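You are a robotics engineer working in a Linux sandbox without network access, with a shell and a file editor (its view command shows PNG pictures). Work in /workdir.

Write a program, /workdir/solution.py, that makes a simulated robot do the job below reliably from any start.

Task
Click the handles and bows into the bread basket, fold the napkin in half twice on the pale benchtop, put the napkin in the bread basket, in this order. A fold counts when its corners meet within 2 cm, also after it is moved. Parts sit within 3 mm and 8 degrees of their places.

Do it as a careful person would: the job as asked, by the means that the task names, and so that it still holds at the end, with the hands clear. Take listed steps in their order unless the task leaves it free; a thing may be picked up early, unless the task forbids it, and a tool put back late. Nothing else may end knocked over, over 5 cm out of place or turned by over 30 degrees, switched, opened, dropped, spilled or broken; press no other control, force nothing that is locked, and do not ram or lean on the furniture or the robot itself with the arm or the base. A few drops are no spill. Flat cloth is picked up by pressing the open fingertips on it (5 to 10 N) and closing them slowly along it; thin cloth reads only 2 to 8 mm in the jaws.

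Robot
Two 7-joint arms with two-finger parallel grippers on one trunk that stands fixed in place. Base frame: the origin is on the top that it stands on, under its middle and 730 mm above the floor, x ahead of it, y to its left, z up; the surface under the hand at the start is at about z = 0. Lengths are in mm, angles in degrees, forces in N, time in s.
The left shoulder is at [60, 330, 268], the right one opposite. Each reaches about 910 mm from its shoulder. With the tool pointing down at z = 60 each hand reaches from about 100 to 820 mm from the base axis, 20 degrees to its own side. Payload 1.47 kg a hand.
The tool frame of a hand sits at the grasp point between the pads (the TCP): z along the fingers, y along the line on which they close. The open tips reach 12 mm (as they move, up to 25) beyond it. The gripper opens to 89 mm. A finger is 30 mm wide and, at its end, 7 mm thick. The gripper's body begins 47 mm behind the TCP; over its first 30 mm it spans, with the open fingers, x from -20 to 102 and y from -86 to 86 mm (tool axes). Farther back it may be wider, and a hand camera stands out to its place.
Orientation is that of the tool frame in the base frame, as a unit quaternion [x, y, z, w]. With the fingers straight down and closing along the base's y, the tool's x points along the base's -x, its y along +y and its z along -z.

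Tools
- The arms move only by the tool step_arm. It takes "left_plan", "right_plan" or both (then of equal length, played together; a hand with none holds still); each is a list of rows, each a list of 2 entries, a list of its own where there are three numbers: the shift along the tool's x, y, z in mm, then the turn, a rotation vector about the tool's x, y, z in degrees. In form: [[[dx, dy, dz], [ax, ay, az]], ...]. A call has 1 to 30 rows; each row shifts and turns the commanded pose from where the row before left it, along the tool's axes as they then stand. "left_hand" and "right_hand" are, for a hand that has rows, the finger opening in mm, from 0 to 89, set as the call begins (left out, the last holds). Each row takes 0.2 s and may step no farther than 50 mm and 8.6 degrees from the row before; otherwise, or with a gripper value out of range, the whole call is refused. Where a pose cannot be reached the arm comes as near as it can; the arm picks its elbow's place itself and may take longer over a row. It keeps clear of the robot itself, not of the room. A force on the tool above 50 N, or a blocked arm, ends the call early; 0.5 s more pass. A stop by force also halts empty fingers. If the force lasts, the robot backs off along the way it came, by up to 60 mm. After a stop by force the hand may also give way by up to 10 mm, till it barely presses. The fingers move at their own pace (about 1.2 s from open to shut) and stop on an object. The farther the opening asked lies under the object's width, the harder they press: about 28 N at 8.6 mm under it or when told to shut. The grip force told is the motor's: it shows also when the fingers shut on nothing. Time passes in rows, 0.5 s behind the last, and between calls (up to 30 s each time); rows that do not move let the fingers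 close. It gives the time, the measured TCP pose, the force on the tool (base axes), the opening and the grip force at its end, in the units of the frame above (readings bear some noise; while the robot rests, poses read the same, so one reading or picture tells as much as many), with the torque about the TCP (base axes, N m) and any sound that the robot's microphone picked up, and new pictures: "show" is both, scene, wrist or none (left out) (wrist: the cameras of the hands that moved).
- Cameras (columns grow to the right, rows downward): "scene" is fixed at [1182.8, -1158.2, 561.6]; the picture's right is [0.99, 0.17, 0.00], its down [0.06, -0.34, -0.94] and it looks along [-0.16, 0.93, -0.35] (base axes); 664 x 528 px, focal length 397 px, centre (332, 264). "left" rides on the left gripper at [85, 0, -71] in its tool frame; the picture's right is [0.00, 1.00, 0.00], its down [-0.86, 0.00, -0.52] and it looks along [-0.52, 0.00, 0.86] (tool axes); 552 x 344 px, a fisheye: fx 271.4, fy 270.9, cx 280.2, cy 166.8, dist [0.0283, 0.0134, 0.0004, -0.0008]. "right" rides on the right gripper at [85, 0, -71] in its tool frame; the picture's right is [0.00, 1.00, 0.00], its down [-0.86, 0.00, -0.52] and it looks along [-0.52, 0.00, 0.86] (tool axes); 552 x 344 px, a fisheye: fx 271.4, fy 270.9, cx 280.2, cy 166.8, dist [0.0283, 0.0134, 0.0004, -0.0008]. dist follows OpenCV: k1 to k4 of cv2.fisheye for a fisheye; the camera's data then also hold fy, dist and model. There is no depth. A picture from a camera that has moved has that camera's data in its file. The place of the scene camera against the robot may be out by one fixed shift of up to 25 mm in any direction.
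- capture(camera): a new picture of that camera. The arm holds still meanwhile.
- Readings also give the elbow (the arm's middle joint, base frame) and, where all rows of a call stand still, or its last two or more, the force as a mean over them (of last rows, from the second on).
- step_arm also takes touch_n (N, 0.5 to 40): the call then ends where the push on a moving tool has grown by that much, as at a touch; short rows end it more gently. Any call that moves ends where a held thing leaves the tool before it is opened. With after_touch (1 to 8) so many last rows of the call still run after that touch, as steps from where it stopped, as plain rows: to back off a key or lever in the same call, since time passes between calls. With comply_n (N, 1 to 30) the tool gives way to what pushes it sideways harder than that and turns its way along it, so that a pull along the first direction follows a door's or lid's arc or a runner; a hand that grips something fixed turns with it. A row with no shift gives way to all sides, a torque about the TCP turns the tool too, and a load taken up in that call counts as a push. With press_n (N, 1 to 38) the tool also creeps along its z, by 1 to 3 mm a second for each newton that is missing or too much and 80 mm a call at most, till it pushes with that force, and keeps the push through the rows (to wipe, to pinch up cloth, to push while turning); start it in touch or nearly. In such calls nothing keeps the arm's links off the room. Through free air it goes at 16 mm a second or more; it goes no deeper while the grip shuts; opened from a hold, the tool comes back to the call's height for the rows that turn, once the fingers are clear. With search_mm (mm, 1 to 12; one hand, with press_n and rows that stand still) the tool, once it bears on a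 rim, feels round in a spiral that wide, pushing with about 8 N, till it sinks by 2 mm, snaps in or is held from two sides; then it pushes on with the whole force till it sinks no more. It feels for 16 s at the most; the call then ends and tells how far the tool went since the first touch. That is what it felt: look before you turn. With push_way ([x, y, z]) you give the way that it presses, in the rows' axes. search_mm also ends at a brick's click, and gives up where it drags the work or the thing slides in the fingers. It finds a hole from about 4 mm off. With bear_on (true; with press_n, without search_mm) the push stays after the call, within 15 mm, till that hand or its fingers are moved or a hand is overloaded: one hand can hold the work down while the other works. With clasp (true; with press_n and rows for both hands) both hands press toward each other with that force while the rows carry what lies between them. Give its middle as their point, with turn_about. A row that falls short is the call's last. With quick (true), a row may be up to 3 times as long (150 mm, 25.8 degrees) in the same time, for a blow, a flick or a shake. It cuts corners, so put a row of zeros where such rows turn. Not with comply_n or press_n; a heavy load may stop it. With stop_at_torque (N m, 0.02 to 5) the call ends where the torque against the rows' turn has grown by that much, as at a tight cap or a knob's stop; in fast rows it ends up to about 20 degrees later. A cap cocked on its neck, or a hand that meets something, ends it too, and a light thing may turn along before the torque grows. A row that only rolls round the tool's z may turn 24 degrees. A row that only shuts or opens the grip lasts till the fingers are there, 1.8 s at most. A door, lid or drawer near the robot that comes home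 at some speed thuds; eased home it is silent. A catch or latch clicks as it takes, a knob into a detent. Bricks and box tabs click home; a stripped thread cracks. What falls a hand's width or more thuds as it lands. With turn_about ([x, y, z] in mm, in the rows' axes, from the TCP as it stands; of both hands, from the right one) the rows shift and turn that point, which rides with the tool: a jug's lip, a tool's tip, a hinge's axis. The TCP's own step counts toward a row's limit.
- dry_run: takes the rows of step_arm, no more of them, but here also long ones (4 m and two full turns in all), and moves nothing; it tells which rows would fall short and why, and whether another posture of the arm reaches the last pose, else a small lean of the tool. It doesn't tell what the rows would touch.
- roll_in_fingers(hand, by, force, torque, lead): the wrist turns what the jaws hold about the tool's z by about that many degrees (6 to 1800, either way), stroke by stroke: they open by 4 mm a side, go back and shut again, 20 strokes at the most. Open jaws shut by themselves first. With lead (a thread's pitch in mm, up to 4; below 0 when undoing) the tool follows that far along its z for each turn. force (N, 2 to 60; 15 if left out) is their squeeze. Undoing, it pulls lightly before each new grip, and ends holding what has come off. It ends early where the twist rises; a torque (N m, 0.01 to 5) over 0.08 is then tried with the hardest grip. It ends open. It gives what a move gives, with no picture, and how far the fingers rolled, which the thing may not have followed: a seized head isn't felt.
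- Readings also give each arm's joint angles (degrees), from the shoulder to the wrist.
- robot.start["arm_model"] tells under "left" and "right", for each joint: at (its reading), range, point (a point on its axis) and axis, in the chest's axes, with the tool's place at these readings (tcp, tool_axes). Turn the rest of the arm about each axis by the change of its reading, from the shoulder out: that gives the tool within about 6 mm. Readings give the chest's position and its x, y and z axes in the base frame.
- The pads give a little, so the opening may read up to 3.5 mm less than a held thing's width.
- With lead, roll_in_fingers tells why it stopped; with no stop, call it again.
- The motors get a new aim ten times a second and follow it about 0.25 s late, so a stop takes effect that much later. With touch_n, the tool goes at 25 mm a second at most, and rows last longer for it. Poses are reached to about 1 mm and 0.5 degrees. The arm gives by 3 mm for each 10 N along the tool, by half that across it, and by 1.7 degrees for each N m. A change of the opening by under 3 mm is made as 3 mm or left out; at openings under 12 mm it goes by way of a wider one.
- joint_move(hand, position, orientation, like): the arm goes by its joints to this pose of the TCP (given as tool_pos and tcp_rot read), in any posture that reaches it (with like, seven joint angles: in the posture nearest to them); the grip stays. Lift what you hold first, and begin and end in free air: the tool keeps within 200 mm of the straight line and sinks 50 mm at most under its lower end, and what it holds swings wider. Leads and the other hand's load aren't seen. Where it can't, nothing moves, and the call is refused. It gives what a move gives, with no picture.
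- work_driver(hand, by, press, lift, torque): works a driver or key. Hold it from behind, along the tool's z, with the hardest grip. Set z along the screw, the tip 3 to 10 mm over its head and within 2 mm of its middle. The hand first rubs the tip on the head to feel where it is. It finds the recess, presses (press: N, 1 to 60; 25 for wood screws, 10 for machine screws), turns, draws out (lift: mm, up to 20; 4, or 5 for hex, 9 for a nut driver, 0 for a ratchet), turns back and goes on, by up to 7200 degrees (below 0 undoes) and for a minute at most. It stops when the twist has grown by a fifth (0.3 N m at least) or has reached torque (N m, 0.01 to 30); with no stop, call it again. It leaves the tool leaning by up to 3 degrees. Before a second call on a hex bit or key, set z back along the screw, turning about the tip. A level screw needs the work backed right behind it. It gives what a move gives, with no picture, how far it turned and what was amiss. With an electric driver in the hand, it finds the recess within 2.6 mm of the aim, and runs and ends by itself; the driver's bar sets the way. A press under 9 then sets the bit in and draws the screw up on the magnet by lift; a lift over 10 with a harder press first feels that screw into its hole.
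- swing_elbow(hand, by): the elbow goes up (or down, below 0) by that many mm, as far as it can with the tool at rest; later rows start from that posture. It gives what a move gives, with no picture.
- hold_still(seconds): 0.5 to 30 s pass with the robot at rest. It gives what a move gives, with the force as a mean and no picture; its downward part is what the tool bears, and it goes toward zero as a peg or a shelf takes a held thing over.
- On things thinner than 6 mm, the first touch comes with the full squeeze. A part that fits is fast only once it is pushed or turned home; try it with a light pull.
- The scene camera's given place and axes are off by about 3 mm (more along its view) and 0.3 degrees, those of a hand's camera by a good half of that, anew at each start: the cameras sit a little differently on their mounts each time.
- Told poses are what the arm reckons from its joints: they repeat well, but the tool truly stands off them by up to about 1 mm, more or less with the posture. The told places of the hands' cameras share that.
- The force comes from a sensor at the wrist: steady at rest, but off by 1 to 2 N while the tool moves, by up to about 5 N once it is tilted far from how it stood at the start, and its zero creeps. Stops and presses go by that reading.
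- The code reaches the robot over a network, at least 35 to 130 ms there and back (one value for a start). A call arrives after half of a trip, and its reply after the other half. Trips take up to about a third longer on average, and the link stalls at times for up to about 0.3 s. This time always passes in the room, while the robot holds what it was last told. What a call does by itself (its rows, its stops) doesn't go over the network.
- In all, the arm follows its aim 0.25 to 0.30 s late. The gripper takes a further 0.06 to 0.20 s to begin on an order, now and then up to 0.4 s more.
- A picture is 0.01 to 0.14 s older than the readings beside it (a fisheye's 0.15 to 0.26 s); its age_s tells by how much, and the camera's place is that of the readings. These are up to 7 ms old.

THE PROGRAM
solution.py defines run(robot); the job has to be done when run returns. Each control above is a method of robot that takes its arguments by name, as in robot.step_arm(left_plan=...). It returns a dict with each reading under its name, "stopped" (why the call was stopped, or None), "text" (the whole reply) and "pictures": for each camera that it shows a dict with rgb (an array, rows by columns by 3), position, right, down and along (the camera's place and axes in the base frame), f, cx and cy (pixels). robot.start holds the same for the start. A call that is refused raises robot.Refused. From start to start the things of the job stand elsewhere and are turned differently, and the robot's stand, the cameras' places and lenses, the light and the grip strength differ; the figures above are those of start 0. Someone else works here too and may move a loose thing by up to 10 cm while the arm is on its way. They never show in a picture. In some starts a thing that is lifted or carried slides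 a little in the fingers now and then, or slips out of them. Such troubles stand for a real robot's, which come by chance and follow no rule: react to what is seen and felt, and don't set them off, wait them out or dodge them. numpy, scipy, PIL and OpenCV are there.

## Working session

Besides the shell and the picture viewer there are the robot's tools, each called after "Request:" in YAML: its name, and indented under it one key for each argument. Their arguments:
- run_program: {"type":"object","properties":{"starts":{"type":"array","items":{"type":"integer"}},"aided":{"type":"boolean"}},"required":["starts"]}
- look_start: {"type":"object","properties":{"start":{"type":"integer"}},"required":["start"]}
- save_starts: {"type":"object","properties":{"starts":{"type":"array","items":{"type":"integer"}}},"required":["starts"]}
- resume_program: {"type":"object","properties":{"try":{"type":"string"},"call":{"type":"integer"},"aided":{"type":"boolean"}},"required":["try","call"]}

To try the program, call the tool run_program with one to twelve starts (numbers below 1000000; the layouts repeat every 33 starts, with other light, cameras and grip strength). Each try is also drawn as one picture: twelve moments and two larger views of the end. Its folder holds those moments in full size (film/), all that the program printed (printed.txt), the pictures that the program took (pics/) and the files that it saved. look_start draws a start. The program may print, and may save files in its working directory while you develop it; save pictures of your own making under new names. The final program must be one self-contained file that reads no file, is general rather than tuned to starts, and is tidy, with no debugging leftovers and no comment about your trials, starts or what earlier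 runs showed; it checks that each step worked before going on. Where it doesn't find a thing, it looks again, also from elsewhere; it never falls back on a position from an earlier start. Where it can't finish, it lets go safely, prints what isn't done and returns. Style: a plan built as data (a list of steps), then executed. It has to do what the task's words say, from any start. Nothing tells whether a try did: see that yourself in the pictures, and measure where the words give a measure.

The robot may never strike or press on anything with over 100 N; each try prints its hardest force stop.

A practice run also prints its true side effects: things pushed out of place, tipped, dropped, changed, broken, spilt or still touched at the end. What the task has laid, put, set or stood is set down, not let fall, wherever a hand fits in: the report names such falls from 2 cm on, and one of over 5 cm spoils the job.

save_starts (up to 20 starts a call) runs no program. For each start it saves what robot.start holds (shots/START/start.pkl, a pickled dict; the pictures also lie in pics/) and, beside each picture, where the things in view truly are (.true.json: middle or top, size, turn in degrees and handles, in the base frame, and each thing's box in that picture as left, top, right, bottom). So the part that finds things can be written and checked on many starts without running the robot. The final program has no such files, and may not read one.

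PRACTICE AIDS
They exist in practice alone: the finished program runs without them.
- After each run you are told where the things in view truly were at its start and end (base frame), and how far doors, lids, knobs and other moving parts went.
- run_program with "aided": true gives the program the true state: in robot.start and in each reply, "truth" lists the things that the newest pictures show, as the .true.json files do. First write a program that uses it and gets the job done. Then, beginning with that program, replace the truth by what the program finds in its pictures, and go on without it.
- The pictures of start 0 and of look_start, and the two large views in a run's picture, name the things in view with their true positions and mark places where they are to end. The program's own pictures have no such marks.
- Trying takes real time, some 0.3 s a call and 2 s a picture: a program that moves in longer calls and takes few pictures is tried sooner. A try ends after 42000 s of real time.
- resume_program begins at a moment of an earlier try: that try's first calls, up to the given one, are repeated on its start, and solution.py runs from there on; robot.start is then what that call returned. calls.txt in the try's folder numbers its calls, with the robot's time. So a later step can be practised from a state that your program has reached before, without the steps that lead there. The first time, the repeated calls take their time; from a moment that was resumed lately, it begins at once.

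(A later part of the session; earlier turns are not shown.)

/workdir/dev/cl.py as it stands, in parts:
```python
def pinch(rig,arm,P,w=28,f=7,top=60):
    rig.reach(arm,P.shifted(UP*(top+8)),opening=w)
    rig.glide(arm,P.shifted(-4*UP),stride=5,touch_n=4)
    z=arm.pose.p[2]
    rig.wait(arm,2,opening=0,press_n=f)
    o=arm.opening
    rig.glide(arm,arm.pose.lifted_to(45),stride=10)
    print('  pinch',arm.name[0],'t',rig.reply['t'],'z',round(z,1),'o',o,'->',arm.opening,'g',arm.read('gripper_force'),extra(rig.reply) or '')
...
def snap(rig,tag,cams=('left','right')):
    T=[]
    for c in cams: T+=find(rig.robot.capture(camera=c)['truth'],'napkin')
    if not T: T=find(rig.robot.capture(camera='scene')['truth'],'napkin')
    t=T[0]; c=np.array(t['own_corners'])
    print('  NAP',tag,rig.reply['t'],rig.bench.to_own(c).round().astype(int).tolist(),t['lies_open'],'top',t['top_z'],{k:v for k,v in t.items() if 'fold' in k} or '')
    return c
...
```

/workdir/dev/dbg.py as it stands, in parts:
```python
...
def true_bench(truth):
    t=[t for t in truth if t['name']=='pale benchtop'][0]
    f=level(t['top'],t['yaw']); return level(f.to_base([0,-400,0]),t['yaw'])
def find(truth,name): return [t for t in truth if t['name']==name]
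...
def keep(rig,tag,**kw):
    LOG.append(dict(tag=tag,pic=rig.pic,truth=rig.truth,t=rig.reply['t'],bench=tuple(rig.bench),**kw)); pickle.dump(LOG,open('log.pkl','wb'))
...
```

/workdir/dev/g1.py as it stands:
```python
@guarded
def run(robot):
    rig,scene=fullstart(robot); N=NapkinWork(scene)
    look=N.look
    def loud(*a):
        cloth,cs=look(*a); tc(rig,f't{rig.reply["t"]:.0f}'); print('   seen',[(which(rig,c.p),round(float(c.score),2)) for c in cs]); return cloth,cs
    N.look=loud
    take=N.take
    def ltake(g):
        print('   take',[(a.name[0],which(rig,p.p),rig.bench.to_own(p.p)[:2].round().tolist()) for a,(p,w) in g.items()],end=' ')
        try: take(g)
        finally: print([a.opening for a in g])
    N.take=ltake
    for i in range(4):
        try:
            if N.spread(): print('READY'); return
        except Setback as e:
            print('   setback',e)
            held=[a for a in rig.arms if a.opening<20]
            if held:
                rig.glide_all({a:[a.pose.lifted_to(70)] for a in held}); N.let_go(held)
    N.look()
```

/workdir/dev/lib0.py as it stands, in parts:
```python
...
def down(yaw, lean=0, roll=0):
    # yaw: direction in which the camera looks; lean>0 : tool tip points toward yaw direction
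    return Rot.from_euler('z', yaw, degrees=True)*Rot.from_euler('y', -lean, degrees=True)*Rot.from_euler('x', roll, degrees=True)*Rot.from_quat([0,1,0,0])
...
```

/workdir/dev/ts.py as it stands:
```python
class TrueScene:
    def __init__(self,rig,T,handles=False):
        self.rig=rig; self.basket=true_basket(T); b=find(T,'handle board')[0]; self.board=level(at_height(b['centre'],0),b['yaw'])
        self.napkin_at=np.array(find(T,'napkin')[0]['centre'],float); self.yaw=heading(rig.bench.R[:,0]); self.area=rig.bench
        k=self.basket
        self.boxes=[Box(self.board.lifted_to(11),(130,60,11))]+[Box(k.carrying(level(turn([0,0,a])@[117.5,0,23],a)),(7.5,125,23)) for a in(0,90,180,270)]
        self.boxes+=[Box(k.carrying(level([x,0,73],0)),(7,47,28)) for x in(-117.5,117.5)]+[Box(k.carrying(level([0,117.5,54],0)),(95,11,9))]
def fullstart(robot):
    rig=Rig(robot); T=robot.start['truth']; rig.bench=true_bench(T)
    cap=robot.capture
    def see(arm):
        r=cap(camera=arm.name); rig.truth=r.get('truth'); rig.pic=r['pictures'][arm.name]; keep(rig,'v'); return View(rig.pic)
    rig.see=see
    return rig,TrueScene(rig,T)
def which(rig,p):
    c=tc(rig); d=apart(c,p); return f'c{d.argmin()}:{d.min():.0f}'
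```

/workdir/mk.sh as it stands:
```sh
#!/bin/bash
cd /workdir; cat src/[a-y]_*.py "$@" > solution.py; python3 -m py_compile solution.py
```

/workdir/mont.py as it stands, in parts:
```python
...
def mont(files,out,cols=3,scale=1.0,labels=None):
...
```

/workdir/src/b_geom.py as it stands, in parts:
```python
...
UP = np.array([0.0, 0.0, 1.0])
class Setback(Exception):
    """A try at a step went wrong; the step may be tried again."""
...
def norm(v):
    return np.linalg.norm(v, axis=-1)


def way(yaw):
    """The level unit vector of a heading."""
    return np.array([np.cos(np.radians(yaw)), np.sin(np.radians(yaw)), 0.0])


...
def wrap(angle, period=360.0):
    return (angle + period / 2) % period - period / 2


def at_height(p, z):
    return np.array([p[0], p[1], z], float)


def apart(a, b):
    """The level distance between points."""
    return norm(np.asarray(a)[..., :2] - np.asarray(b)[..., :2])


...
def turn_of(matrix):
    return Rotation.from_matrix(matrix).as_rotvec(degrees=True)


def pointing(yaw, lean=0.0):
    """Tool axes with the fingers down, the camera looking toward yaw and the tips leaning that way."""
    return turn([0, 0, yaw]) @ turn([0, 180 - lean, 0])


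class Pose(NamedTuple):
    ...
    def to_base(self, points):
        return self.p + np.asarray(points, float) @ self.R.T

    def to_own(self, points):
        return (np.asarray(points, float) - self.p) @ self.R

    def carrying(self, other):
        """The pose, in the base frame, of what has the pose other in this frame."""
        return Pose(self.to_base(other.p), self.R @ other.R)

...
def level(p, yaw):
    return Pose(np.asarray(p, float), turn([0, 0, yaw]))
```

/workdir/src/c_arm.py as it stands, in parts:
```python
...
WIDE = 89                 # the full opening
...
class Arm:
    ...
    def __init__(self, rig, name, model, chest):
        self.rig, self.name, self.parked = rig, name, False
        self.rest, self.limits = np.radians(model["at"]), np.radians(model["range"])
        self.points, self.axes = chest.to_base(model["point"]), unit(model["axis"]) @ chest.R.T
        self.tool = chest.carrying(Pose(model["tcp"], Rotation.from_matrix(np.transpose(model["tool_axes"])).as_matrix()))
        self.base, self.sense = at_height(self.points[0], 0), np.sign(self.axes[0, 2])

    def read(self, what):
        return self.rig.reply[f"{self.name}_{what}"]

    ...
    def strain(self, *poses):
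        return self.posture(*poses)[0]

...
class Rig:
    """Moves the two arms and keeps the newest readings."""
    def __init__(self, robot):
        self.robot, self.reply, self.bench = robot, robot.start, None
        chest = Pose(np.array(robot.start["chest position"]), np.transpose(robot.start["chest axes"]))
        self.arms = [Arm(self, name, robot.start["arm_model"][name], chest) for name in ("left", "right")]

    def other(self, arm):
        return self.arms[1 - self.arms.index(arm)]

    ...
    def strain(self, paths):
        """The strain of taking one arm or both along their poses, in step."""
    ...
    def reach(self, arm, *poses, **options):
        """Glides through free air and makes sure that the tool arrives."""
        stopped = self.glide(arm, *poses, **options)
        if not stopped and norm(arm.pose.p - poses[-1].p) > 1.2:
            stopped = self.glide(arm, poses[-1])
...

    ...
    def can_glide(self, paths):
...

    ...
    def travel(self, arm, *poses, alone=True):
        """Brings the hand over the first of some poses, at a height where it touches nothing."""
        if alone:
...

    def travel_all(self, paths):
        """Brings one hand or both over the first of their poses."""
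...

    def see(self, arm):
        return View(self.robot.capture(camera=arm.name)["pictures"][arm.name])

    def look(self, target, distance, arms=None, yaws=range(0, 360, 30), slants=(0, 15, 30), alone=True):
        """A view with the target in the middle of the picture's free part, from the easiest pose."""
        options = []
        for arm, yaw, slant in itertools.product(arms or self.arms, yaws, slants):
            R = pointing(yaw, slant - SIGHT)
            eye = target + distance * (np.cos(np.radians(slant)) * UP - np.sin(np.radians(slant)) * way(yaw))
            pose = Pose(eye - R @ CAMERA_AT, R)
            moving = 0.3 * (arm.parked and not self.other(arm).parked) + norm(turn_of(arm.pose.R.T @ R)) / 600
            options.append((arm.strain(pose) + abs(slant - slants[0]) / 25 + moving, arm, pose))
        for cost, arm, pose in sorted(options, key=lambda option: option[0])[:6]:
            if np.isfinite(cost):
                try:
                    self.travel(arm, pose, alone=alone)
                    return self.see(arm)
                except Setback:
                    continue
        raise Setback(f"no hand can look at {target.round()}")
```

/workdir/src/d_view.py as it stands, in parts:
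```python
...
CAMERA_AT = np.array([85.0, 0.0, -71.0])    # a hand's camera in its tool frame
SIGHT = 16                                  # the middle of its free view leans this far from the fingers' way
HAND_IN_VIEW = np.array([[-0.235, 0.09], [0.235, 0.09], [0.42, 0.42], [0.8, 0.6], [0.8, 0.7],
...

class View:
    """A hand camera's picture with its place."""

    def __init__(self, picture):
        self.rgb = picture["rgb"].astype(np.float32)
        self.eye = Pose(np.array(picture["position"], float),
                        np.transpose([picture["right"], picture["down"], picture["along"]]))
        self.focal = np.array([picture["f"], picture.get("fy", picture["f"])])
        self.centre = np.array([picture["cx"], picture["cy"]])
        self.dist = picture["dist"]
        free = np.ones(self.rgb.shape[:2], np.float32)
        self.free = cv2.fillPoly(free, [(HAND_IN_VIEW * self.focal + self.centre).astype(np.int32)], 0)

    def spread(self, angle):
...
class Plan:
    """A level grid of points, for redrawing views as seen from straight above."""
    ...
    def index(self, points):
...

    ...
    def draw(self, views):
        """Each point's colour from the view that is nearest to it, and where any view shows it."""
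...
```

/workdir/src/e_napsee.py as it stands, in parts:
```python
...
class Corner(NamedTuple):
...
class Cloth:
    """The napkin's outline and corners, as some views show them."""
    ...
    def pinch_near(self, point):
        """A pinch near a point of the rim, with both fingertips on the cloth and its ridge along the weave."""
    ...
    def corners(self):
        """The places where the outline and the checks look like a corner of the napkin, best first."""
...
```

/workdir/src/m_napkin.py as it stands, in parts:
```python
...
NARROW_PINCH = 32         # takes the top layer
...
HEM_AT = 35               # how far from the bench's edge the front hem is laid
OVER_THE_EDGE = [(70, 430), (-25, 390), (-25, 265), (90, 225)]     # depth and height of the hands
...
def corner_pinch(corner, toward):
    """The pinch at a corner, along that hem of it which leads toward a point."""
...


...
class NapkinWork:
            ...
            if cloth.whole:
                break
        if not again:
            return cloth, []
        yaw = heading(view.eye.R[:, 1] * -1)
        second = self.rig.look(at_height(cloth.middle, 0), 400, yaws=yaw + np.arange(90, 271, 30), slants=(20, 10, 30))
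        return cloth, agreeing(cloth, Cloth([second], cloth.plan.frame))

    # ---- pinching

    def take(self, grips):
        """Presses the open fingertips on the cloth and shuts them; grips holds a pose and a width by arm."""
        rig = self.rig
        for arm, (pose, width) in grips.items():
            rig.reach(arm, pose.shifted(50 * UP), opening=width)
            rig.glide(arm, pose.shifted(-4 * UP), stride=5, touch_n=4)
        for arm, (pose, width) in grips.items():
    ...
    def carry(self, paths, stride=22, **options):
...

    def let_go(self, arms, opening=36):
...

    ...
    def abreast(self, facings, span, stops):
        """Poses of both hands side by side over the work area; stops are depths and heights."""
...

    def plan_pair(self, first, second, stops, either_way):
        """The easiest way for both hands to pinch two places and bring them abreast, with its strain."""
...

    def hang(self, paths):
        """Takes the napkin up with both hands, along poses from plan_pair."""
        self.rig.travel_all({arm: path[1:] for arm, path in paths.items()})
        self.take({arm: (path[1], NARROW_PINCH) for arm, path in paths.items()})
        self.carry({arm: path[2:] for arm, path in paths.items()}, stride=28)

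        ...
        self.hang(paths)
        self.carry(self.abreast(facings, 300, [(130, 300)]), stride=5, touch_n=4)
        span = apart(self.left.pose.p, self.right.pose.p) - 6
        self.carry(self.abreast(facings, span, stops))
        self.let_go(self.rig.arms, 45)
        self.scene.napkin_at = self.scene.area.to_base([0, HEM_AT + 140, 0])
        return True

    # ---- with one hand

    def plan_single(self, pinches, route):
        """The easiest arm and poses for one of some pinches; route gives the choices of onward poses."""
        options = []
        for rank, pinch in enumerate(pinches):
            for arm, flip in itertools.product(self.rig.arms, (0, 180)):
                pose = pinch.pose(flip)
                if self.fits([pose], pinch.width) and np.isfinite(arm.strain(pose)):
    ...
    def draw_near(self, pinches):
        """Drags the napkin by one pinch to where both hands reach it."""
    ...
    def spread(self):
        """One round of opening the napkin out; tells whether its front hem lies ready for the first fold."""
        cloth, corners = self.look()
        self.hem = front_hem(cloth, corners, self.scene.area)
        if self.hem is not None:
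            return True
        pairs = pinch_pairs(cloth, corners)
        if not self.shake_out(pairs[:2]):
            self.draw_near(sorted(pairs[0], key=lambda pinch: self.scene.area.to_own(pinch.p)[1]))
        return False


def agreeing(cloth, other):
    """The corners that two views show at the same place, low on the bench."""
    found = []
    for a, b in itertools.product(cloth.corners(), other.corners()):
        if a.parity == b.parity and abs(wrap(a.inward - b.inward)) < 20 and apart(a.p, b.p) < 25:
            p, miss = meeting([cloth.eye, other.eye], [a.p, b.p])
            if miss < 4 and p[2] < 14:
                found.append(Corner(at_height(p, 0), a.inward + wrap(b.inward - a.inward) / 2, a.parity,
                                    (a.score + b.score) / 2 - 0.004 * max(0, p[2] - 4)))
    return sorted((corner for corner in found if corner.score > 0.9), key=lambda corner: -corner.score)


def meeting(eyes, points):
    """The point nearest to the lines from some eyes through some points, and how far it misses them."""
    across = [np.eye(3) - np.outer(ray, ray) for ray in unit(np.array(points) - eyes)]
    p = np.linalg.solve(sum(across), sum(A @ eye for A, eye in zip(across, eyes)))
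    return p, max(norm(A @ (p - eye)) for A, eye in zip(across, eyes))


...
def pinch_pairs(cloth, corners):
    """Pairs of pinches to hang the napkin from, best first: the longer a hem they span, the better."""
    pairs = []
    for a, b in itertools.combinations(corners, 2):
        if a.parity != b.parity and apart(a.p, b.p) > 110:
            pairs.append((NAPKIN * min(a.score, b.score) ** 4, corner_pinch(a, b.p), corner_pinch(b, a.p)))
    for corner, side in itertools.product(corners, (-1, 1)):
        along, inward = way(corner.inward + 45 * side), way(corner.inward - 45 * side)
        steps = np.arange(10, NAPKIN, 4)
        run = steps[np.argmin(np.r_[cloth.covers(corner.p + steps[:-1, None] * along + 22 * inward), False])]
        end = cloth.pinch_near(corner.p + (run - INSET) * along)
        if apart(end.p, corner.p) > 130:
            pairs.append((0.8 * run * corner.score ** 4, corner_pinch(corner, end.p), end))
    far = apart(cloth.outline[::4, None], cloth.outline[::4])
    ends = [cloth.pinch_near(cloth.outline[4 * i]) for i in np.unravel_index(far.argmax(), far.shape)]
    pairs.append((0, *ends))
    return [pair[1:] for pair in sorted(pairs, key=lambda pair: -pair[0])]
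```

```bash
cd /workdir && python3 - <<'E'
s=open('src/c_arm.py').read()
old=s[s.index('    def look(self'):]
new='''    def look(self, target, distance, shifts=(0,), arms=None, yaws=range(0, 360, 30), slants=(0, 15, 30)):
        """Views of a target from the easiest pose, with the camera shifted sideways by each of some amounts."""
        options = []
        for arm, yaw, slant in itertools.product(arms or self.arms, yaws, slants):
            R = pointing(yaw, slant - SIGHT)
            eye = target + distance * (np.cos(np.radians(slant)) * UP - np.sin(np.radians(slant)) * way(yaw))
            poses = [Pose(eye - R @ CAMERA_AT + shift * R[:, 1], R) for shift in shifts]
            moving = 0.3 * (arm.parked and not self.other(arm).parked) + norm(turn_of(arm.pose.R.T @ R)) / 600
            options.append((arm.strain(*poses) + abs(slant - slants[0]) / 25 + moving, arm, poses))
        for cost, arm, poses in sorted(options, key=lambda option: option[0])[:6]:
            if np.isfinite(cost):
                try:
                    self.travel(arm, *poses)
                    views = []
                    for pose in poses:
                        self.reach(arm, pose, opening=0 if arm.opening < 5 else None)
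                        views.append(self.see(arm))
                    return views
                except Setback:
                    continue
        raise Setback(f"no hand can look at {target.round()}")


'''
new=new.replace("self.reach(arm, pose, opening=0 if arm.opening < 5 else None)","self.reach(arm, pose)")
s=s.replace(old,new); open('src/c_arm.py','w').write(s)
s=open('src/m_napkin.py').read()
old=s[s.index('    def look(self'):s.index('    # ---- pinching')]
new='''    def look(self):
        """The napkin as it lies now, and its true corners."""
        for _ in range(4):
            target = at_height(self.scene.napkin_at, 0)
            views, frame = self.rig.look(target, 440, (-90, 90)), level(target, self.scene.yaw)
            cloth = Cloth(views, frame)
            self.scene.napkin_at = cloth.middle
            if cloth.whole:
                break
        return cloth, agreeing(*(Cloth([view], frame) for view in views))

'''
s=s.replace(old,new); open('src/m_napkin.py','w').write(s)
E
./mk.sh dev/dbg.py dev/ts.py dev/g1.py
```

```text
(no output)
```

Request:
run_program:
  starts: [2,4,14,17,20,13]
  aided: true

```text
start 2: the program ran to its end; ended at 90 s after 65 calls; force stops 0; side effects: none; picture: runs/033_start2/film.png
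truly, at the start (base frame, mm): rope handle middle [731.0, -373.0, 44.0], turned 126.0 degrees; rope handle middle [701.0, -332.0, 44.0], turned 126.0 degrees; twine bow middle [543.0, -222.0, 19.0], turned 71.0 degrees; twine bow middle [664.0, -223.0, 25.0], turned 126.0 degrees; twine bow middle [607.0, -160.0, 11.0], turned -169.0 degrees; napkin middle [341.0, -247.0, 12.0], its own corners [[486.0, -210.0, 1.0], [415.0, -236.0, 1.0], [180.0, -270.0, 1.0], [381.0, -323.0, 1.0]], 30% lying open; pale benchtop top [276.0, -247.0, 0.0], turned 135.0 degrees; bread basket top [187.0, 103.0, 5.0], turned 135.0 degrees; bread basket middle [187.0, 103.0, 23.0], turned 135.0 degrees; handle board middle [666.0, -284.0, 11.0], turned 126.0 degrees
truly, at the end (base frame, mm): rope handle middle [731.0, -373.0, 44.0], turned 126.0 degrees; rope handle middle [701.0, -332.0, 44.0], turned 126.0 degrees; twine bow middle [543.0, -222.0, 19.0], turned 71.0 degrees; twine bow middle [664.0, -223.0, 25.0], turned 126.0 degrees; twine bow middle [607.0, -160.0, 11.0], turned -169.0 degrees; napkin middle [341.0, -247.0, 12.0], its own corners [[486.0, -210.0, 1.0], [415.0, -236.0, 1.0], [180.0, -270.0, 1.0], [381.0, -323.0, 1.0]], 30% lying open; pale benchtop top [276.0, -247.0, 0.0], turned 135.0 degrees; bread basket top [187.0, 103.0, 5.0], turned 135.0 degrees; lantern foot middle [389.0, -764.0, 83.0], turned 135.0 degrees; handle board middle [666.0, -284.0, 11.0], turned 126.0 degrees; wound flower pot middle [283.0, -658.0, 38.0], turned 135.0 degrees; dyed twine ball middle [431.0, -891.0, 34.0], turned -5.0 degrees
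  NAP t17 [[-122, 225, 1], [-91, 294, 1], [52, 484, 1], [-128, 379, 1]] 0.3 top 45.0 sides [76, 237, 208, 154]
   seen [('c2:3', 0.99), ('c3:2', 0.98), ('c0:2', 0.95)]
   setback joint_move was refused: it found no way there; nothing moved
  NAP t35 [[-122, 225, 1], [-91, 294, 1], [52, 484, 1], [-128, 379, 1]] 0.3 top 45.0 sides [76, 237, 208, 154]
   seen [('c2:4', 0.99), ('c3:2', 0.98), ('c0:3', 0.95)]
   setback joint_move was refused: it found no way there; nothing moved
  NAP t54 [[-122, 225, 1], [-91, 294, 1], [52, 484, 1], [-128, 379, 1]] 0.3 top 45.0 sides [76, 237, 208, 154]
   seen [('c2:4', 0.99), ('c3:3', 0.98), ('c0:3', 0.96)]
   setback joint_move was refused: it found no way there; nothing moved
  NAP t72 [[-122, 225, 1], [-91, 294, 1], [52, 484, 1], [-128, 379, 1]] 0.3 top 45.0 sides [76, 237, 208, 154]
   seen [('c2:4', 0.99), ('c3:2', 0.98), ('c0:3', 0.96)]
   setback joint_move was refused: it found no way there; nothing moved
  NAP t90 [[-122, 225, 1], [-91, 294, 1], [52, 484, 1], [-128, 379, 1]] 0.3 top 45.0 sides [76, 237, 208, 154]
   seen [('c2:4', 0.99), ('c3:3', 0.98), ('c0:3', 0.95)]

start 4: the program ran to its end; ended at 350 s after 181 calls; force stops 0; side effects: none; picture: runs/033_start4/film.png
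truly, at the start (base frame, mm): rope handle middle [410.0, -567.0, 44.0], turned 91.0 degrees; rope handle middle [409.0, -517.0, 44.0], turned 91.0 degrees; twine bow middle [339.0, -362.0, 17.0], turned -45.0 degrees; twine bow middle [473.0, -417.0, 19.0], turned -103.0 degrees; twine bow middle [445.0, -322.0, 19.0], turned -47.0 degrees; napkin middle [241.0, -151.0, 15.0], its own corners [[370.0, -219.0, 1.0], [311.0, -204.0, 1.0], [131.0, -47.0, 1.0], [212.0, -187.0, 7.0]], 24% lying open; pale benchtop top [170.0, -120.0, 0.0], turned 90.0 degrees; bread basket top [355.0, 190.0, 5.0], turned 90.0 degrees; handle board middle [408.0, -457.0, 11.0], turned 91.0 degrees; bread basket middle [355.0, 190.0, 23.0], turned 90.0 degrees
truly, at the end (base frame, mm): rope handle middle [410.0, -567.0, 44.0], turned 91.0 degrees; rope handle middle [409.0, -517.0, 44.0], turned 91.0 degrees; twine bow middle [339.0, -362.0, 17.0], turned -45.0 degrees; twine bow middle [473.0, -417.0, 19.0], turned -103.0 degrees; twine bow middle [445.0, -322.0, 19.0], turned -47.0 degrees; napkin middle [364.0, -137.0, 3.0], its own corners [[556.0, -40.0, 8.0], [448.0, -326.0, 13.0], [218.0, -244.0, 1.0], [269.0, 31.0, 1.0]], 87% lying open; pale benchtop top [170.0, -120.0, 0.0], turned 90.0 degrees; bread basket top [355.0, 190.0, 5.0], turned 90.0 degrees
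  NAP t10 [[-99, 200, 1], [-84, 259, 1], [73, 439, 1], [-67, 358, 7]] 0.24 top 53.0 sides [61, 239, 162, 161]
   seen [('c2:5', 0.99), ('c0:1', 0.95), ('c2:71', 0.91)]
   take [('l', 'c2:34', [39.0, 439.0]), ('r', 'c1:44', [-56.0, 224.0])] [2.4, 2.0]
  NAP t96 [[-111, 339, 1], [-56, 128, 1], [184, 290, 4], [-11, 110, 4]] 0.45 top 29.0 sides [218, 290, 265, 250]
   seen [('c3:5', 0.97), ('c2:46', 0.93), ('c1:8', 0.91)]
   take [('l', 'c2:64', [120.0, 281.0]), ('r', 'c3:27', [-20.0, 136.0])] [2.4, 2.4]
  NAP t169 [[-97, 54, 2], [-46, 203, 6], [145, 244, 3], [-99, 273, 2]] 0.46 top 37.0 sides [158, 195, 246, 219]
   seen [('c0:2', 0.98), ('c3:41', 0.94)]
   take [('l', 'c3:23', [-91.0, 295.0]), ('r', 'c0:32', [-80.0, 81.0])] [2.4, 2.0]
  NAP t265 [[-139, 367, 1], [-183, 63, 1], [19, 33, 7], [89, 331, 2]] 0.81 top 16.0 sides [307, 204, 306, 231]
   seen [('c0:3', 0.97), ('c2:53', 0.95)]
   take [('l', 'c3:56', [74.0, 277.0]), ('r', 'c2:29', [47.0, 39.0])] [1.5, 2.7]
  NAP t349 [[80, 14, 8], [-206, 122, 13], [-124, 352, 1], [151, 301, 1]] 0.87 top 21.0 sides [306, 244, 280, 296]
   seen [('c0:3', 0.97)]

start 14: the program ran to its end; ended at 53 s after 30 calls; force stops 0; side effects: none; picture: runs/033_start14/film.png
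truly, at the start (base frame, mm): rope handle middle [344.0, -665.0, 44.0], turned 103.0 degrees; rope handle middle [332.0, -616.0, 44.0], turned 103.0 degrees; twine bow middle [238.0, -565.0, 14.0], turned -91.0 degrees; twine bow middle [249.0, -427.0, 10.0], turned -38.0 degrees; twine bow middle [326.0, -433.0, 19.0], turned 169.0 degrees; napkin middle [72.0, -180.0, 13.0], its own corners [[213.0, -233.0, 9.0], [148.0, -230.0, 1.0], [-28.0, -67.0, 1.0], [51.0, -247.0, 1.0]], 30% lying open; pale benchtop top [70.0, -220.0, 0.0], turned 90.0 degrees; bread basket top [255.0, 90.0, 5.0], turned 90.0 degrees; bread basket middle [255.0, 90.0, 23.0], turned 90.0 degrees; lantern foot middle [-215.0, -665.0, 83.0], turned 90.0 degrees; handle board middle [319.0, -558.0, 11.0], turned 103.0 degrees
truly, at the end (base frame, mm): rope handle middle [344.0, -665.0, 44.0], turned 103.0 degrees; rope handle middle [332.0, -616.0, 44.0], turned 103.0 degrees; twine bow middle [238.0, -565.0, 14.0], turned -91.0 degrees; twine bow middle [249.0, -427.0, 10.0], turned -38.0 degrees; twine bow middle [326.0, -433.0, 19.0], turned 169.0 degrees; napkin middle [72.0, -180.0, 13.0], its own corners [[213.0, -233.0, 9.0], [148.0, -230.0, 1.0], [-28.0, -67.0, 1.0], [51.0, -247.0, 1.0]], 30% lying open; pale benchtop top [70.0, -220.0, 0.0], turned 90.0 degrees; bread basket top [255.0, 90.0, 5.0], turned 90.0 degrees; handle board middle [319.0, -558.0, 11.0], turned 103.0 degrees; bread basket middle [255.0, 90.0, 23.0], turned 90.0 degrees
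  NAP t10 [[-13, 257, 9], [-10, 322, 1], [153, 498, 1], [-27, 419, 1]] 0.3 top 42.0 sides [66, 240, 197, 163]
   seen [('c2:1', 0.99), ('c3:3', 0.97), ('c0:1', 0.95), ('c0:73', 0.92)]
   setback no hand can take the napkin where it lies
  NAP t22 [[-13, 257, 9], [-10, 322, 1], [153, 498, 1], [-27, 419, 1]] 0.3 top 42.0 sides [66, 240, 197, 163]
   seen [('c2:1', 0.99), ('c3:3', 0.97), ('c0:1', 0.95)]
   setback no hand can take the napkin where it lies
  NAP t33 [[-13, 257, 9], [-10, 322, 1], [153, 498, 1], [-27, 419, 1]] 0.3 top 42.0 sides [66, 240, 197, 163]
   seen [('c2:2', 0.98), ('c3:4', 0.97), ('c0:1', 0.95)]
   setback no hand can take the napkin where it lies
  NAP t43 [[-13, 257, 9], [-10, 322, 1], [153, 498, 1], [-27, 419, 1]] 0.3 top 42.0 sides [66, 240, 197, 163]
   seen [('c2:1', 0.99), ('c3:3', 0.97), ('c0:0', 0.95)]
   setback no hand can take the napkin where it lies
  NAP t53 [[-13, 257, 9], [-10, 322, 1], [153, 498, 1], [-27, 419, 1]] 0.3 top 42.0 sides [66, 240, 197, 163]
   seen [('c2:1', 0.99), ('c3:4', 0.97), ('c0:1', 0.95)]

start 17: the program ran to its end; ended at 56 s after 39 calls; force stops 0; side effects: none; picture: runs/033_start17/film.png
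truly, at the start (base frame, mm): rope handle middle [399.0, -200.0, 44.0], turned 99.0 degrees; rope handle middle [392.0, -151.0, 44.0], turned 99.0 degrees; twine bow middle [305.0, 10.0, 19.0], turned 176.0 degrees; twine bow middle [409.0, -37.0, 25.0], turned 99.0 degrees; twine bow middle [418.0, 35.0, 19.0], turned 180.0 degrees; napkin middle [253.0, 190.0, 14.0], its own corners [[396.0, 155.0, 1.0], [322.0, 159.0, 1.0], [102.0, 259.0, 1.0], [259.0, 126.0, 1.0]], 31% lying open; pale benchtop top [120.0, 230.0, 0.0], turned 90.0 degrees; bread basket top [305.0, 540.0, 5.0], turned 90.0 degrees; bread basket middle [305.0, 540.0, 23.0], turned 90.0 degrees; handle board middle [382.0, -92.0, 11.0], turned 99.0 degrees
truly, at the end (base frame, mm): rope handle middle [399.0, -200.0, 44.0], turned 99.0 degrees; rope handle middle [392.0, -151.0, 44.0], turned 99.0 degrees; twine bow middle [305.0, 10.0, 19.0], turned 176.0 degrees; twine bow middle [409.0, -37.0, 25.0], turned 99.0 degrees; twine bow middle [418.0, 35.0, 19.0], turned 180.0 degrees; napkin middle [253.0, 190.0, 14.0], its own corners [[396.0, 155.0, 1.0], [322.0, 159.0, 1.0], [102.0, 259.0, 1.0], [259.0, 126.0, 1.0]], 31% lying open; pale benchtop top [120.0, 230.0, 0.0], turned 90.0 degrees; bread basket top [305.0, 540.0, 5.0], turned 90.0 degrees; handle board middle [382.0, -92.0, 11.0], turned 99.0 degrees; dyed twine ball middle [-105.0, 795.0, 31.0], turned -50.0 degrees
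  NAP t10 [[-75, 124, 1], [-71, 198, 1], [29, 418, 1], [-104, 261, 1]] 0.31 top 44.0 sides [74, 242, 206, 140]
   seen [('c2:3', 0.98), ('c0:1', 0.96), ('c3:4', 0.95)]
   setback joint_move was refused: it found no way there; nothing moved
  NAP t22 [[-75, 124, 1], [-71, 198, 1], [29, 418, 1], [-104, 261, 1]] 0.31 top 44.0 sides [74, 242, 206, 140]
   seen [('c2:5', 0.98), ('c0:4', 0.95), ('c3:3', 0.95)]
   setback joint_move was refused: it found no way there; nothing moved
  NAP t34 [[-75, 124, 1], [-71, 198, 1], [29, 418, 1], [-104, 261, 1]] 0.31 top 44.0 sides [74, 242, 206, 140]
   seen [('c2:3', 0.98), ('c3:4', 0.95), ('c0:5', 0.94)]
   setback joint_move was refused: it found no way there; nothing moved
  NAP t45 [[-75, 124, 1], [-71, 198, 1], [29, 418, 1], [-104, 261, 1]] 0.31 top 44.0 sides [74, 242, 206, 140]
   seen [('c2:4', 0.99), ('c0:5', 0.95), ('c3:4', 0.94)]
   setback joint_move was refused: it found no way there; nothing moved
  NAP t56 [[-75, 124, 1], [-71, 198, 1], [29, 418, 1], [-104, 261, 1]] 0.31 top 44.0 sides [74, 242, 206, 140]
   seen [('c2:3', 0.98), ('c3:4', 0.94), ('c0:4', 0.94)]

start 20: the program ran to its end; ended at 346 s after 183 calls; force stops 0; side effects: none; picture: runs/033_start20/film.png
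truly, at the start (base frame, mm): rope handle middle [370.0, -499.0, 44.0], turned 86.0 degrees; rope handle middle [374.0, -449.0, 44.0], turned 86.0 degrees; twine bow middle [415.0, -258.0, 16.0], turned -160.0 degrees; twine bow middle [417.0, -341.0, 25.0], turned 86.0 degrees; twine bow middle [346.0, -246.0, 10.0], turned -64.0 degrees; napkin middle [241.0, -78.0, 14.0], its own corners [[370.0, -173.0, 1.0], [303.0, -131.0, 1.0], [110.0, 34.0, 1.0], [184.0, -138.0, 1.0]], 29% lying open; pale benchtop top [120.0, -70.0, 0.0], turned 90.0 degrees; bread basket top [305.0, 240.0, 5.0], turned 90.0 degrees; bread basket middle [305.0, 240.0, 23.0], turned 90.0 degrees; handle board middle [378.0, -389.0, 11.0], turned 86.0 degrees
truly, at the end (base frame, mm): rope handle middle [370.0, -499.0, 44.0], turned 86.0 degrees; rope handle middle [374.0, -449.0, 44.0], turned 86.0 degrees; twine bow middle [405.0, -240.0, 14.0], turned -159.0 degrees; twine bow middle [417.0, -341.0, 25.0], turned 86.0 degrees; twine bow middle [351.0, -248.0, 10.0], turned -78.0 degrees; napkin middle [316.0, -86.0, 3.0], its own corners [[480.0, -233.0, 1.0], [251.0, -209.0, 6.0], [227.0, 56.0, 9.0], [454.0, 77.0, 1.0]], 86% lying open; pale benchtop top [120.0, -70.0, 0.0], turned 90.0 degrees; bread basket top [305.0, 240.0, 5.0], turned 90.0 degrees
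  NAP t10 [[-103, 150, 1], [-61, 217, 1], [104, 410, 1], [-68, 336, 1]] 0.29 top 50.0 sides [79, 254, 187, 189]
   seen [('c2:5', 0.98), ('c3:3', 0.98), ('c0:3', 0.97), ('c2:109', 0.94)]
   take [('l', 'c2:29', [79.0, 395.0]), ('r', 'c3:27', [-41.0, 332.0])] [2.8, 2.5]
  NAP t100 [[-184, 134, 31], [97, 44, 1], [111, 322, 2], [-96, 326, 1]] 0.69 top 41.0 sides [297, 278, 207, 213]
   seen [('c1:2', 0.97)]
   take [('l', 'c2:41', [71.0, 313.0]), ('r', 'c1:29', [71.0, 57.0])] [2.8, 1.9]
  NAP t182 [[-67, 78, 1], [-144, 276, 1], [158, 250, 25], [163, 195, 14]] 0.55 top 35.0 sides [212, 304, 56, 258]
   seen [('c0:3', 0.98), ('c3:3', 0.97)]
   take [('l', 'c3:28', [146.0, 217.0]), ('r', 'c0:30', [-63.0, 108.0])] [2.5, 1.9]
  NAP t268 [[-149, 281, 2], [-153, 57, 1], [158, 53, 6], [141, 275, 6]] 0.85 top 22.0 sides [224, 311, 223, 290]
   seen [('c2:3', 0.98), ('c0:39', 0.94)]
   take [('l', 'c2:32', [138.0, 78.0]), ('r', 'c1:61', [-96.0, 79.0])] [1.9, 1.9]
  NAP t346 [[-163, 40, 1], [-139, 269, 6], [126, 293, 9], [147, 66, 1]] 0.86 top 25.0 sides [230, 266, 228, 311]
   seen [('c3:1', 0.98)]

start 13: the program ran to its end; ended at 0 s after 0 calls; force stops 0; side effects: none; picture: runs/033_start13/film.png
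truly, at the start (base frame, mm): rope handle middle [762.0, -318.0, 44.0], turned 160.0 degrees; rope handle middle [714.0, -302.0, 44.0], turned 160.0 degrees; twine bow middle [643.0, -343.0, 18.0], turned 46.0 degrees; twine bow middle [622.0, -232.0, 25.0], turned 160.0 degrees; twine bow middle [538.0, -259.0, 20.0], turned -121.0 degrees; napkin middle [331.0, -230.0, 14.0], its own corners [[470.0, -168.0, 1.0], [417.0, -215.0, 1.0], [173.0, -256.0, 1.0], [355.0, -283.0, 1.0]], 26% lying open; pale benchtop top [276.0, -247.0, 0.0], turned 135.0 degrees; bread basket top [187.0, 103.0, 5.0], turned 135.0 degrees; bread basket middle [187.0, 103.0, 23.0], turned 135.0 degrees
truly, at the end (base frame, mm): rope handle middle [762.0, -318.0, 44.0], turned 160.0 degrees; rope handle middle [714.0, -302.0, 44.0], turned 160.0 degrees; twine bow middle [643.0, -343.0, 18.0], turned 46.0 degrees; twine bow middle [622.0, -232.0, 25.0], turned 160.0 degrees; twine bow middle [538.0, -259.0, 20.0], turned -121.0 degrees; napkin middle [331.0, -230.0, 14.0], its own corners [[470.0, -168.0, 1.0], [417.0, -215.0, 1.0], [173.0, -256.0, 1.0], [355.0, -283.0, 1.0]], 26% lying open; pale benchtop top [276.0, -247.0, 0.0], turned 135.0 degrees; bread basket top [187.0, 103.0, 5.0], turned 135.0 degrees; bread basket middle [187.0, 103.0, 23.0], turned 135.0 degrees
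EXC IndexError('list index out of range') [('run', 913), ('fullstart', 908), ('__init__', 897)]
```

```bash
cd /workdir && cat > dev/off.py <<'E'
import pickle,glob,sys,os
exec(''.join(open(f'/workdir/src/{f}').read() for f in sorted(os.listdir('/workdir/src')) if f[0]<'y' and f.endswith('.py')))
sys.path.insert(0,'/workdir'); from mont import mont
np.set_printoptions(precision=1,suppress=True,linewidth=170)
def pairs_of(run):
    L=[l for l in pickle.load(open(run+'/log.pkl','rb')) if l['tag']=='v']
    return [(a,b) for a,b in zip(L[::2],L[1::2])]
def truec(l):
    t=[x for x in l['truth'] if x['name']=='napkin']
    return np.array(t[0]['own_corners']) if t else None
def ortho(ls,size=(440,440),cell=1.35,at=(0,190)):
    B=Pose(*ls[0]['bench']); P=Plan(B.carrying(level([*at,2],180)),size,cell)
    im=P.draw([View(l['pic']) for l in ls])[0].astype(np.uint8)[::-1,::-1][::-1,:,::-1][:,:].copy()
    im=P.draw([View(l['pic']) for l in ls])[0].astype(np.uint8)[...,::-1].copy()
    c=truec(ls[-1])
    if c is not None:
        for i,k in enumerate(P.index(c).astype(int)): cv2.circle(im,tuple(k),5,[(0,0,255),(0,200,0),(255,0,255),(0,255,255)][i],1)
    return im[:,::-1].copy()
E
cat > /tmp/a.py <<'E'
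exec(open('/workdir/dev/off.py').read())
ims=[]
for r in sys.argv[1:]:
    ims+=[ortho(p) for p in pairs_of('/workdir/runs/'+r)[1:5]]
mont(ims,'/tmp/m.png',4,1)
E
python3 /tmp/a.py 033_start4 033_start20
```

```text
(no output)
```

View /tmp/m.png

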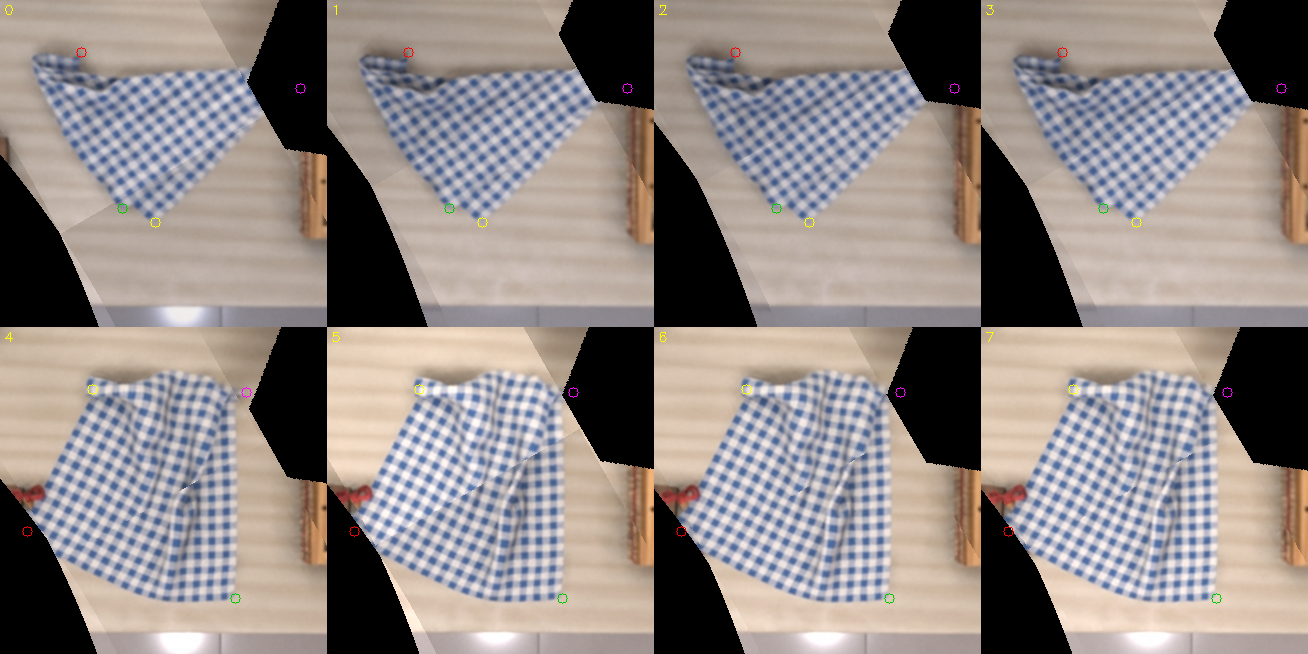

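```bash
cd /workdir && python3 - <<'E'
s=open('src/d_view.py').read()
old=s[s.index('SIGHT = 16'):s.index('class View')]
s=s.replace(old,'''SIGHT = 20                                  # the middle of its free view leans this far from the fingers' way
# The edge of the hand in its own picture, in focal lengths: across when shut, across when wide open, down.
HAND_IN_VIEW = np.array([[0.085, 0.27, 0.06], [0.135, 0.33, 0.17], [0.23, 0.42, 0.3], [0.38, 0.56, 0.45],
                         [0.66, 0.9, 0.56], [0.7, 0.95, 0.8]])


''')
s=s.replace('def __init__(self, picture):','def __init__(self, picture, opening):')
s=s.replace('''        free = np.ones(self.rgb.shape[:2], np.float32)
        self.free = cv2.fillPoly(free, [(HAND_IN_VIEW * self.focal + self.centre).astype(np.int32)], 0)
''','''        shut, wide, down = HAND_IN_VIEW.T
        edge = np.c_[shut + (wide - shut) * opening / WIDE, down]
        hand = np.vstack([edge, edge[::-1] * [-1, 1]]) * self.focal + self.centre
        self.free = cv2.fillPoly(np.ones(self.rgb.shape[:2], np.float32), [hand.astype(np.int32)], 0)
''')
open('src/d_view.py','w').write(s)
s=open('src/c_arm.py').read()
s=s.replace('["pictures"][arm.name])','["pictures"][arm.name], arm.opening)').replace("                        self.reach(arm, pose)\n","                        self.reach(arm, pose, opening=0)\n")
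open('src/c_arm.py','w').write(s)
s=open('src/m_napkin.py').read()
s=s.replace('''        for _ in range(4):
            target = at_height(self.scene.napkin_at, 0)
            views, frame = self.rig.look(target, 440, (-90, 90)), level(target, self.scene.yaw)
            cloth = Cloth(views, frame)
            self.scene.napkin_at = cloth.middle
            if cloth.whole:
                break
        return cloth, agreeing(*(Cloth([view], frame) for view in views))
''','''        for distance in (430, 470, 520):
            target = at_height(self.scene.napkin_at, 0)
            views, frame = self.rig.look(target, distance, (-110, 0, 110)), level(target, self.scene.yaw)
            cloth = Cloth(views, frame)
            self.scene.napkin_at = cloth.middle
            if cloth.whole:
                break
        return cloth, agreeing([Cloth([view], frame) for view in views])
''')
old=s[s.index('def agreeing'):s.index('def meeting')]
s=s.replace(old,'''def agreeing(cloths):
    """The corners that two or more views show at the same place, low on the bench; best first."""
    sightings = [(corner, cloth.eye) for cloth in cloths for corner in cloth.corners()]
    found = []
    for first, _ in sorted(sightings, key=lambda sighting: -sighting[0].score):
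        same = [(corner, eye) for corner, eye in sightings if corner.parity == first.parity
                and abs(wrap(corner.inward - first.inward)) < 20 and apart(corner.p, first.p) < 18]
        if len(same) > 1 and all(apart(first.p, corner.p) > 25 for corner in found):
            corners, eyes = zip(*same)
            p, miss = meeting(np.array(eyes), [corner.p for corner in corners])
            inward = first.inward + np.mean([wrap(corner.inward - first.inward) for corner in corners])
            score = np.mean([corner.score for corner in corners]) - 0.004 * max(0, p[2] - 5)
            if miss < 4 and score > 0.9:
                found.append(Corner(at_height(p, 0), inward, first.parity, score))
    return found


''')
old=s[s.index('    def hang(self'):s.index('    # ---- with one hand')]
s=s.replace(old,'''    def approach(self, paths):
        """Brings both hands over their pinches; tells whether they got there."""
        try:
            self.rig.travel_all({arm: path[1:] for arm, path in paths.items()})
        except Setback:
            return False
        return self.rig.can_glide({arm: path[1:] for arm, path in paths.items()})

    def hang(self, paths):
        """Takes the napkin up with both hands, along poses from plan_pair."""
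        self.take({arm: (path[1], NARROW_PINCH) for arm, path in paths.items()})
        self.carry({arm: path[2:] for arm, path in paths.items()}, stride=28)

    def shake_out(self, pairs):
        """Hangs the napkin taut between two pinches and draws it onto the bench over the front edge."""
        stops = OVER_THE_EDGE + [(HEM_AT + 205, 130), (HEM_AT + 255, 80)]
        plans = [(*self.plan_pair(first, second, stops, either_way=True), worth) for worth, first, second in pairs]
        plans = sorted((plan for plan in plans if plan[0] < 16), key=lambda plan: plan[0] - plan[2] / 8)
        paths, facings = next((plan for _, plan, _ in plans if self.approach(plan[0])), (None, None))
        if paths is None:
            return False
        self.hang(paths)
        self.carry(self.abreast(facings, 300, [(130, 300)]), stride=5, touch_n=4)
        span = apart(self.left.pose.p, self.right.pose.p) - 6
        self.carry(self.abreast(facings, span, stops))
        self.let_go(self.rig.arms, 45)
        self.scene.napkin_at = self.scene.area.to_base([0, HEM_AT + 140, 0])
        return True

''')
s=s.replace('''        if not self.shake_out(pairs[:2]):
            self.draw_near(sorted(pairs[0], key=lambda pinch: self.scene.area.to_own(pinch.p)[1]))
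''','''        if not self.shake_out([pair for pair in pairs[:3] if pair[0] >= 0.7 * pairs[0][0]]):
            front = self.scene.area.to_base([0, -300, 0])
            rim = [cloth.pinch_near(p) for p in cloth.outline[::len(cloth.outline) // 8]]
            pinches = [corner_pinch(corner, cloth.middle) for corner in corners]
            self.draw_near(sorted(pinches + rim, key=lambda pinch: apart(pinch.p, front) - 60 * any(pinch is p for p in pinches)))
''')
s=s.replace("    return [pair[1:] for pair in sorted(pairs, key=lambda pair: -pair[0])]","    return sorted(pairs, key=lambda pair: -pair[0])")
s=s.replace('"""Pairs of pinches to hang the napkin from, best first: the longer a hem they span, the better."""','"""Worth and pinches of the pairs to hang the napkin from, best first: the longer a hem they span, the better."""')
open('src/m_napkin.py','w').write(s)
s=open('dev/ts.py').read()
s=s.replace("keep(rig,'v'); return View(rig.pic)","keep(rig,'v',o=arm.opening); return View(rig.pic,arm.opening)")
s=s.replace("rig=Rig(robot); T=robot.start['truth']; rig.bench=true_bench(T)","rig=Rig(robot); T=robot.start['truth']; rig.bench=true_bench(T); import sys; sys.stdout=open('log.txt','w',buffering=1)")
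s=s.replace("b=find(T,'handle board')[0]; self.board=level(at_height(b['centre'],0),b['yaw'])","b=find(T,'handle board'); self.board=level(at_height(b[0]['centre'],0),b[0]['yaw']) if b else rig.bench.carrying(level([-320,160,0],0))")
s=s.replace("np.array(find(T,'napkin')[0]['centre'],float)","np.array(find(T,'napkin')[0]['centre'],float) if find(T,'napkin') else rig.bench.to_base([0,330,0])")
open('dev/ts.py','w').write(s)
s=open('dev/g1.py').read()
s=s.replace("    for i in range(4):","""    pp=N.plan_pair
    def lpp(a,b,*k,**kw):
        r=pp(a,b,*k,**kw); print('   pair',which(rig,a.p),which(rig,b.p),round(float(r[0]),1)); return r
    N.plan_pair=lpp
    ap=N.approach
    def lap(p):
        r=ap(p)
        if not r: print('   approach failed')
        return r
    N.approach=lap
    for i in range(4):""")
open('dev/g1.py','w').write(s)
s=open('dev/off.py').read()
s=s.replace("View(l['pic'])","View(l['pic'],l.get('o',89))").replace("return [(a,b) for a,b in zip(L[::2],L[1::2])]","return list(zip(L[::3],L[1::3],L[2::3]))")
open('dev/off.py','w').write(s)
E
./mk.sh dev/dbg.py dev/ts.py dev/g1.py
```

```text
(no output)
```

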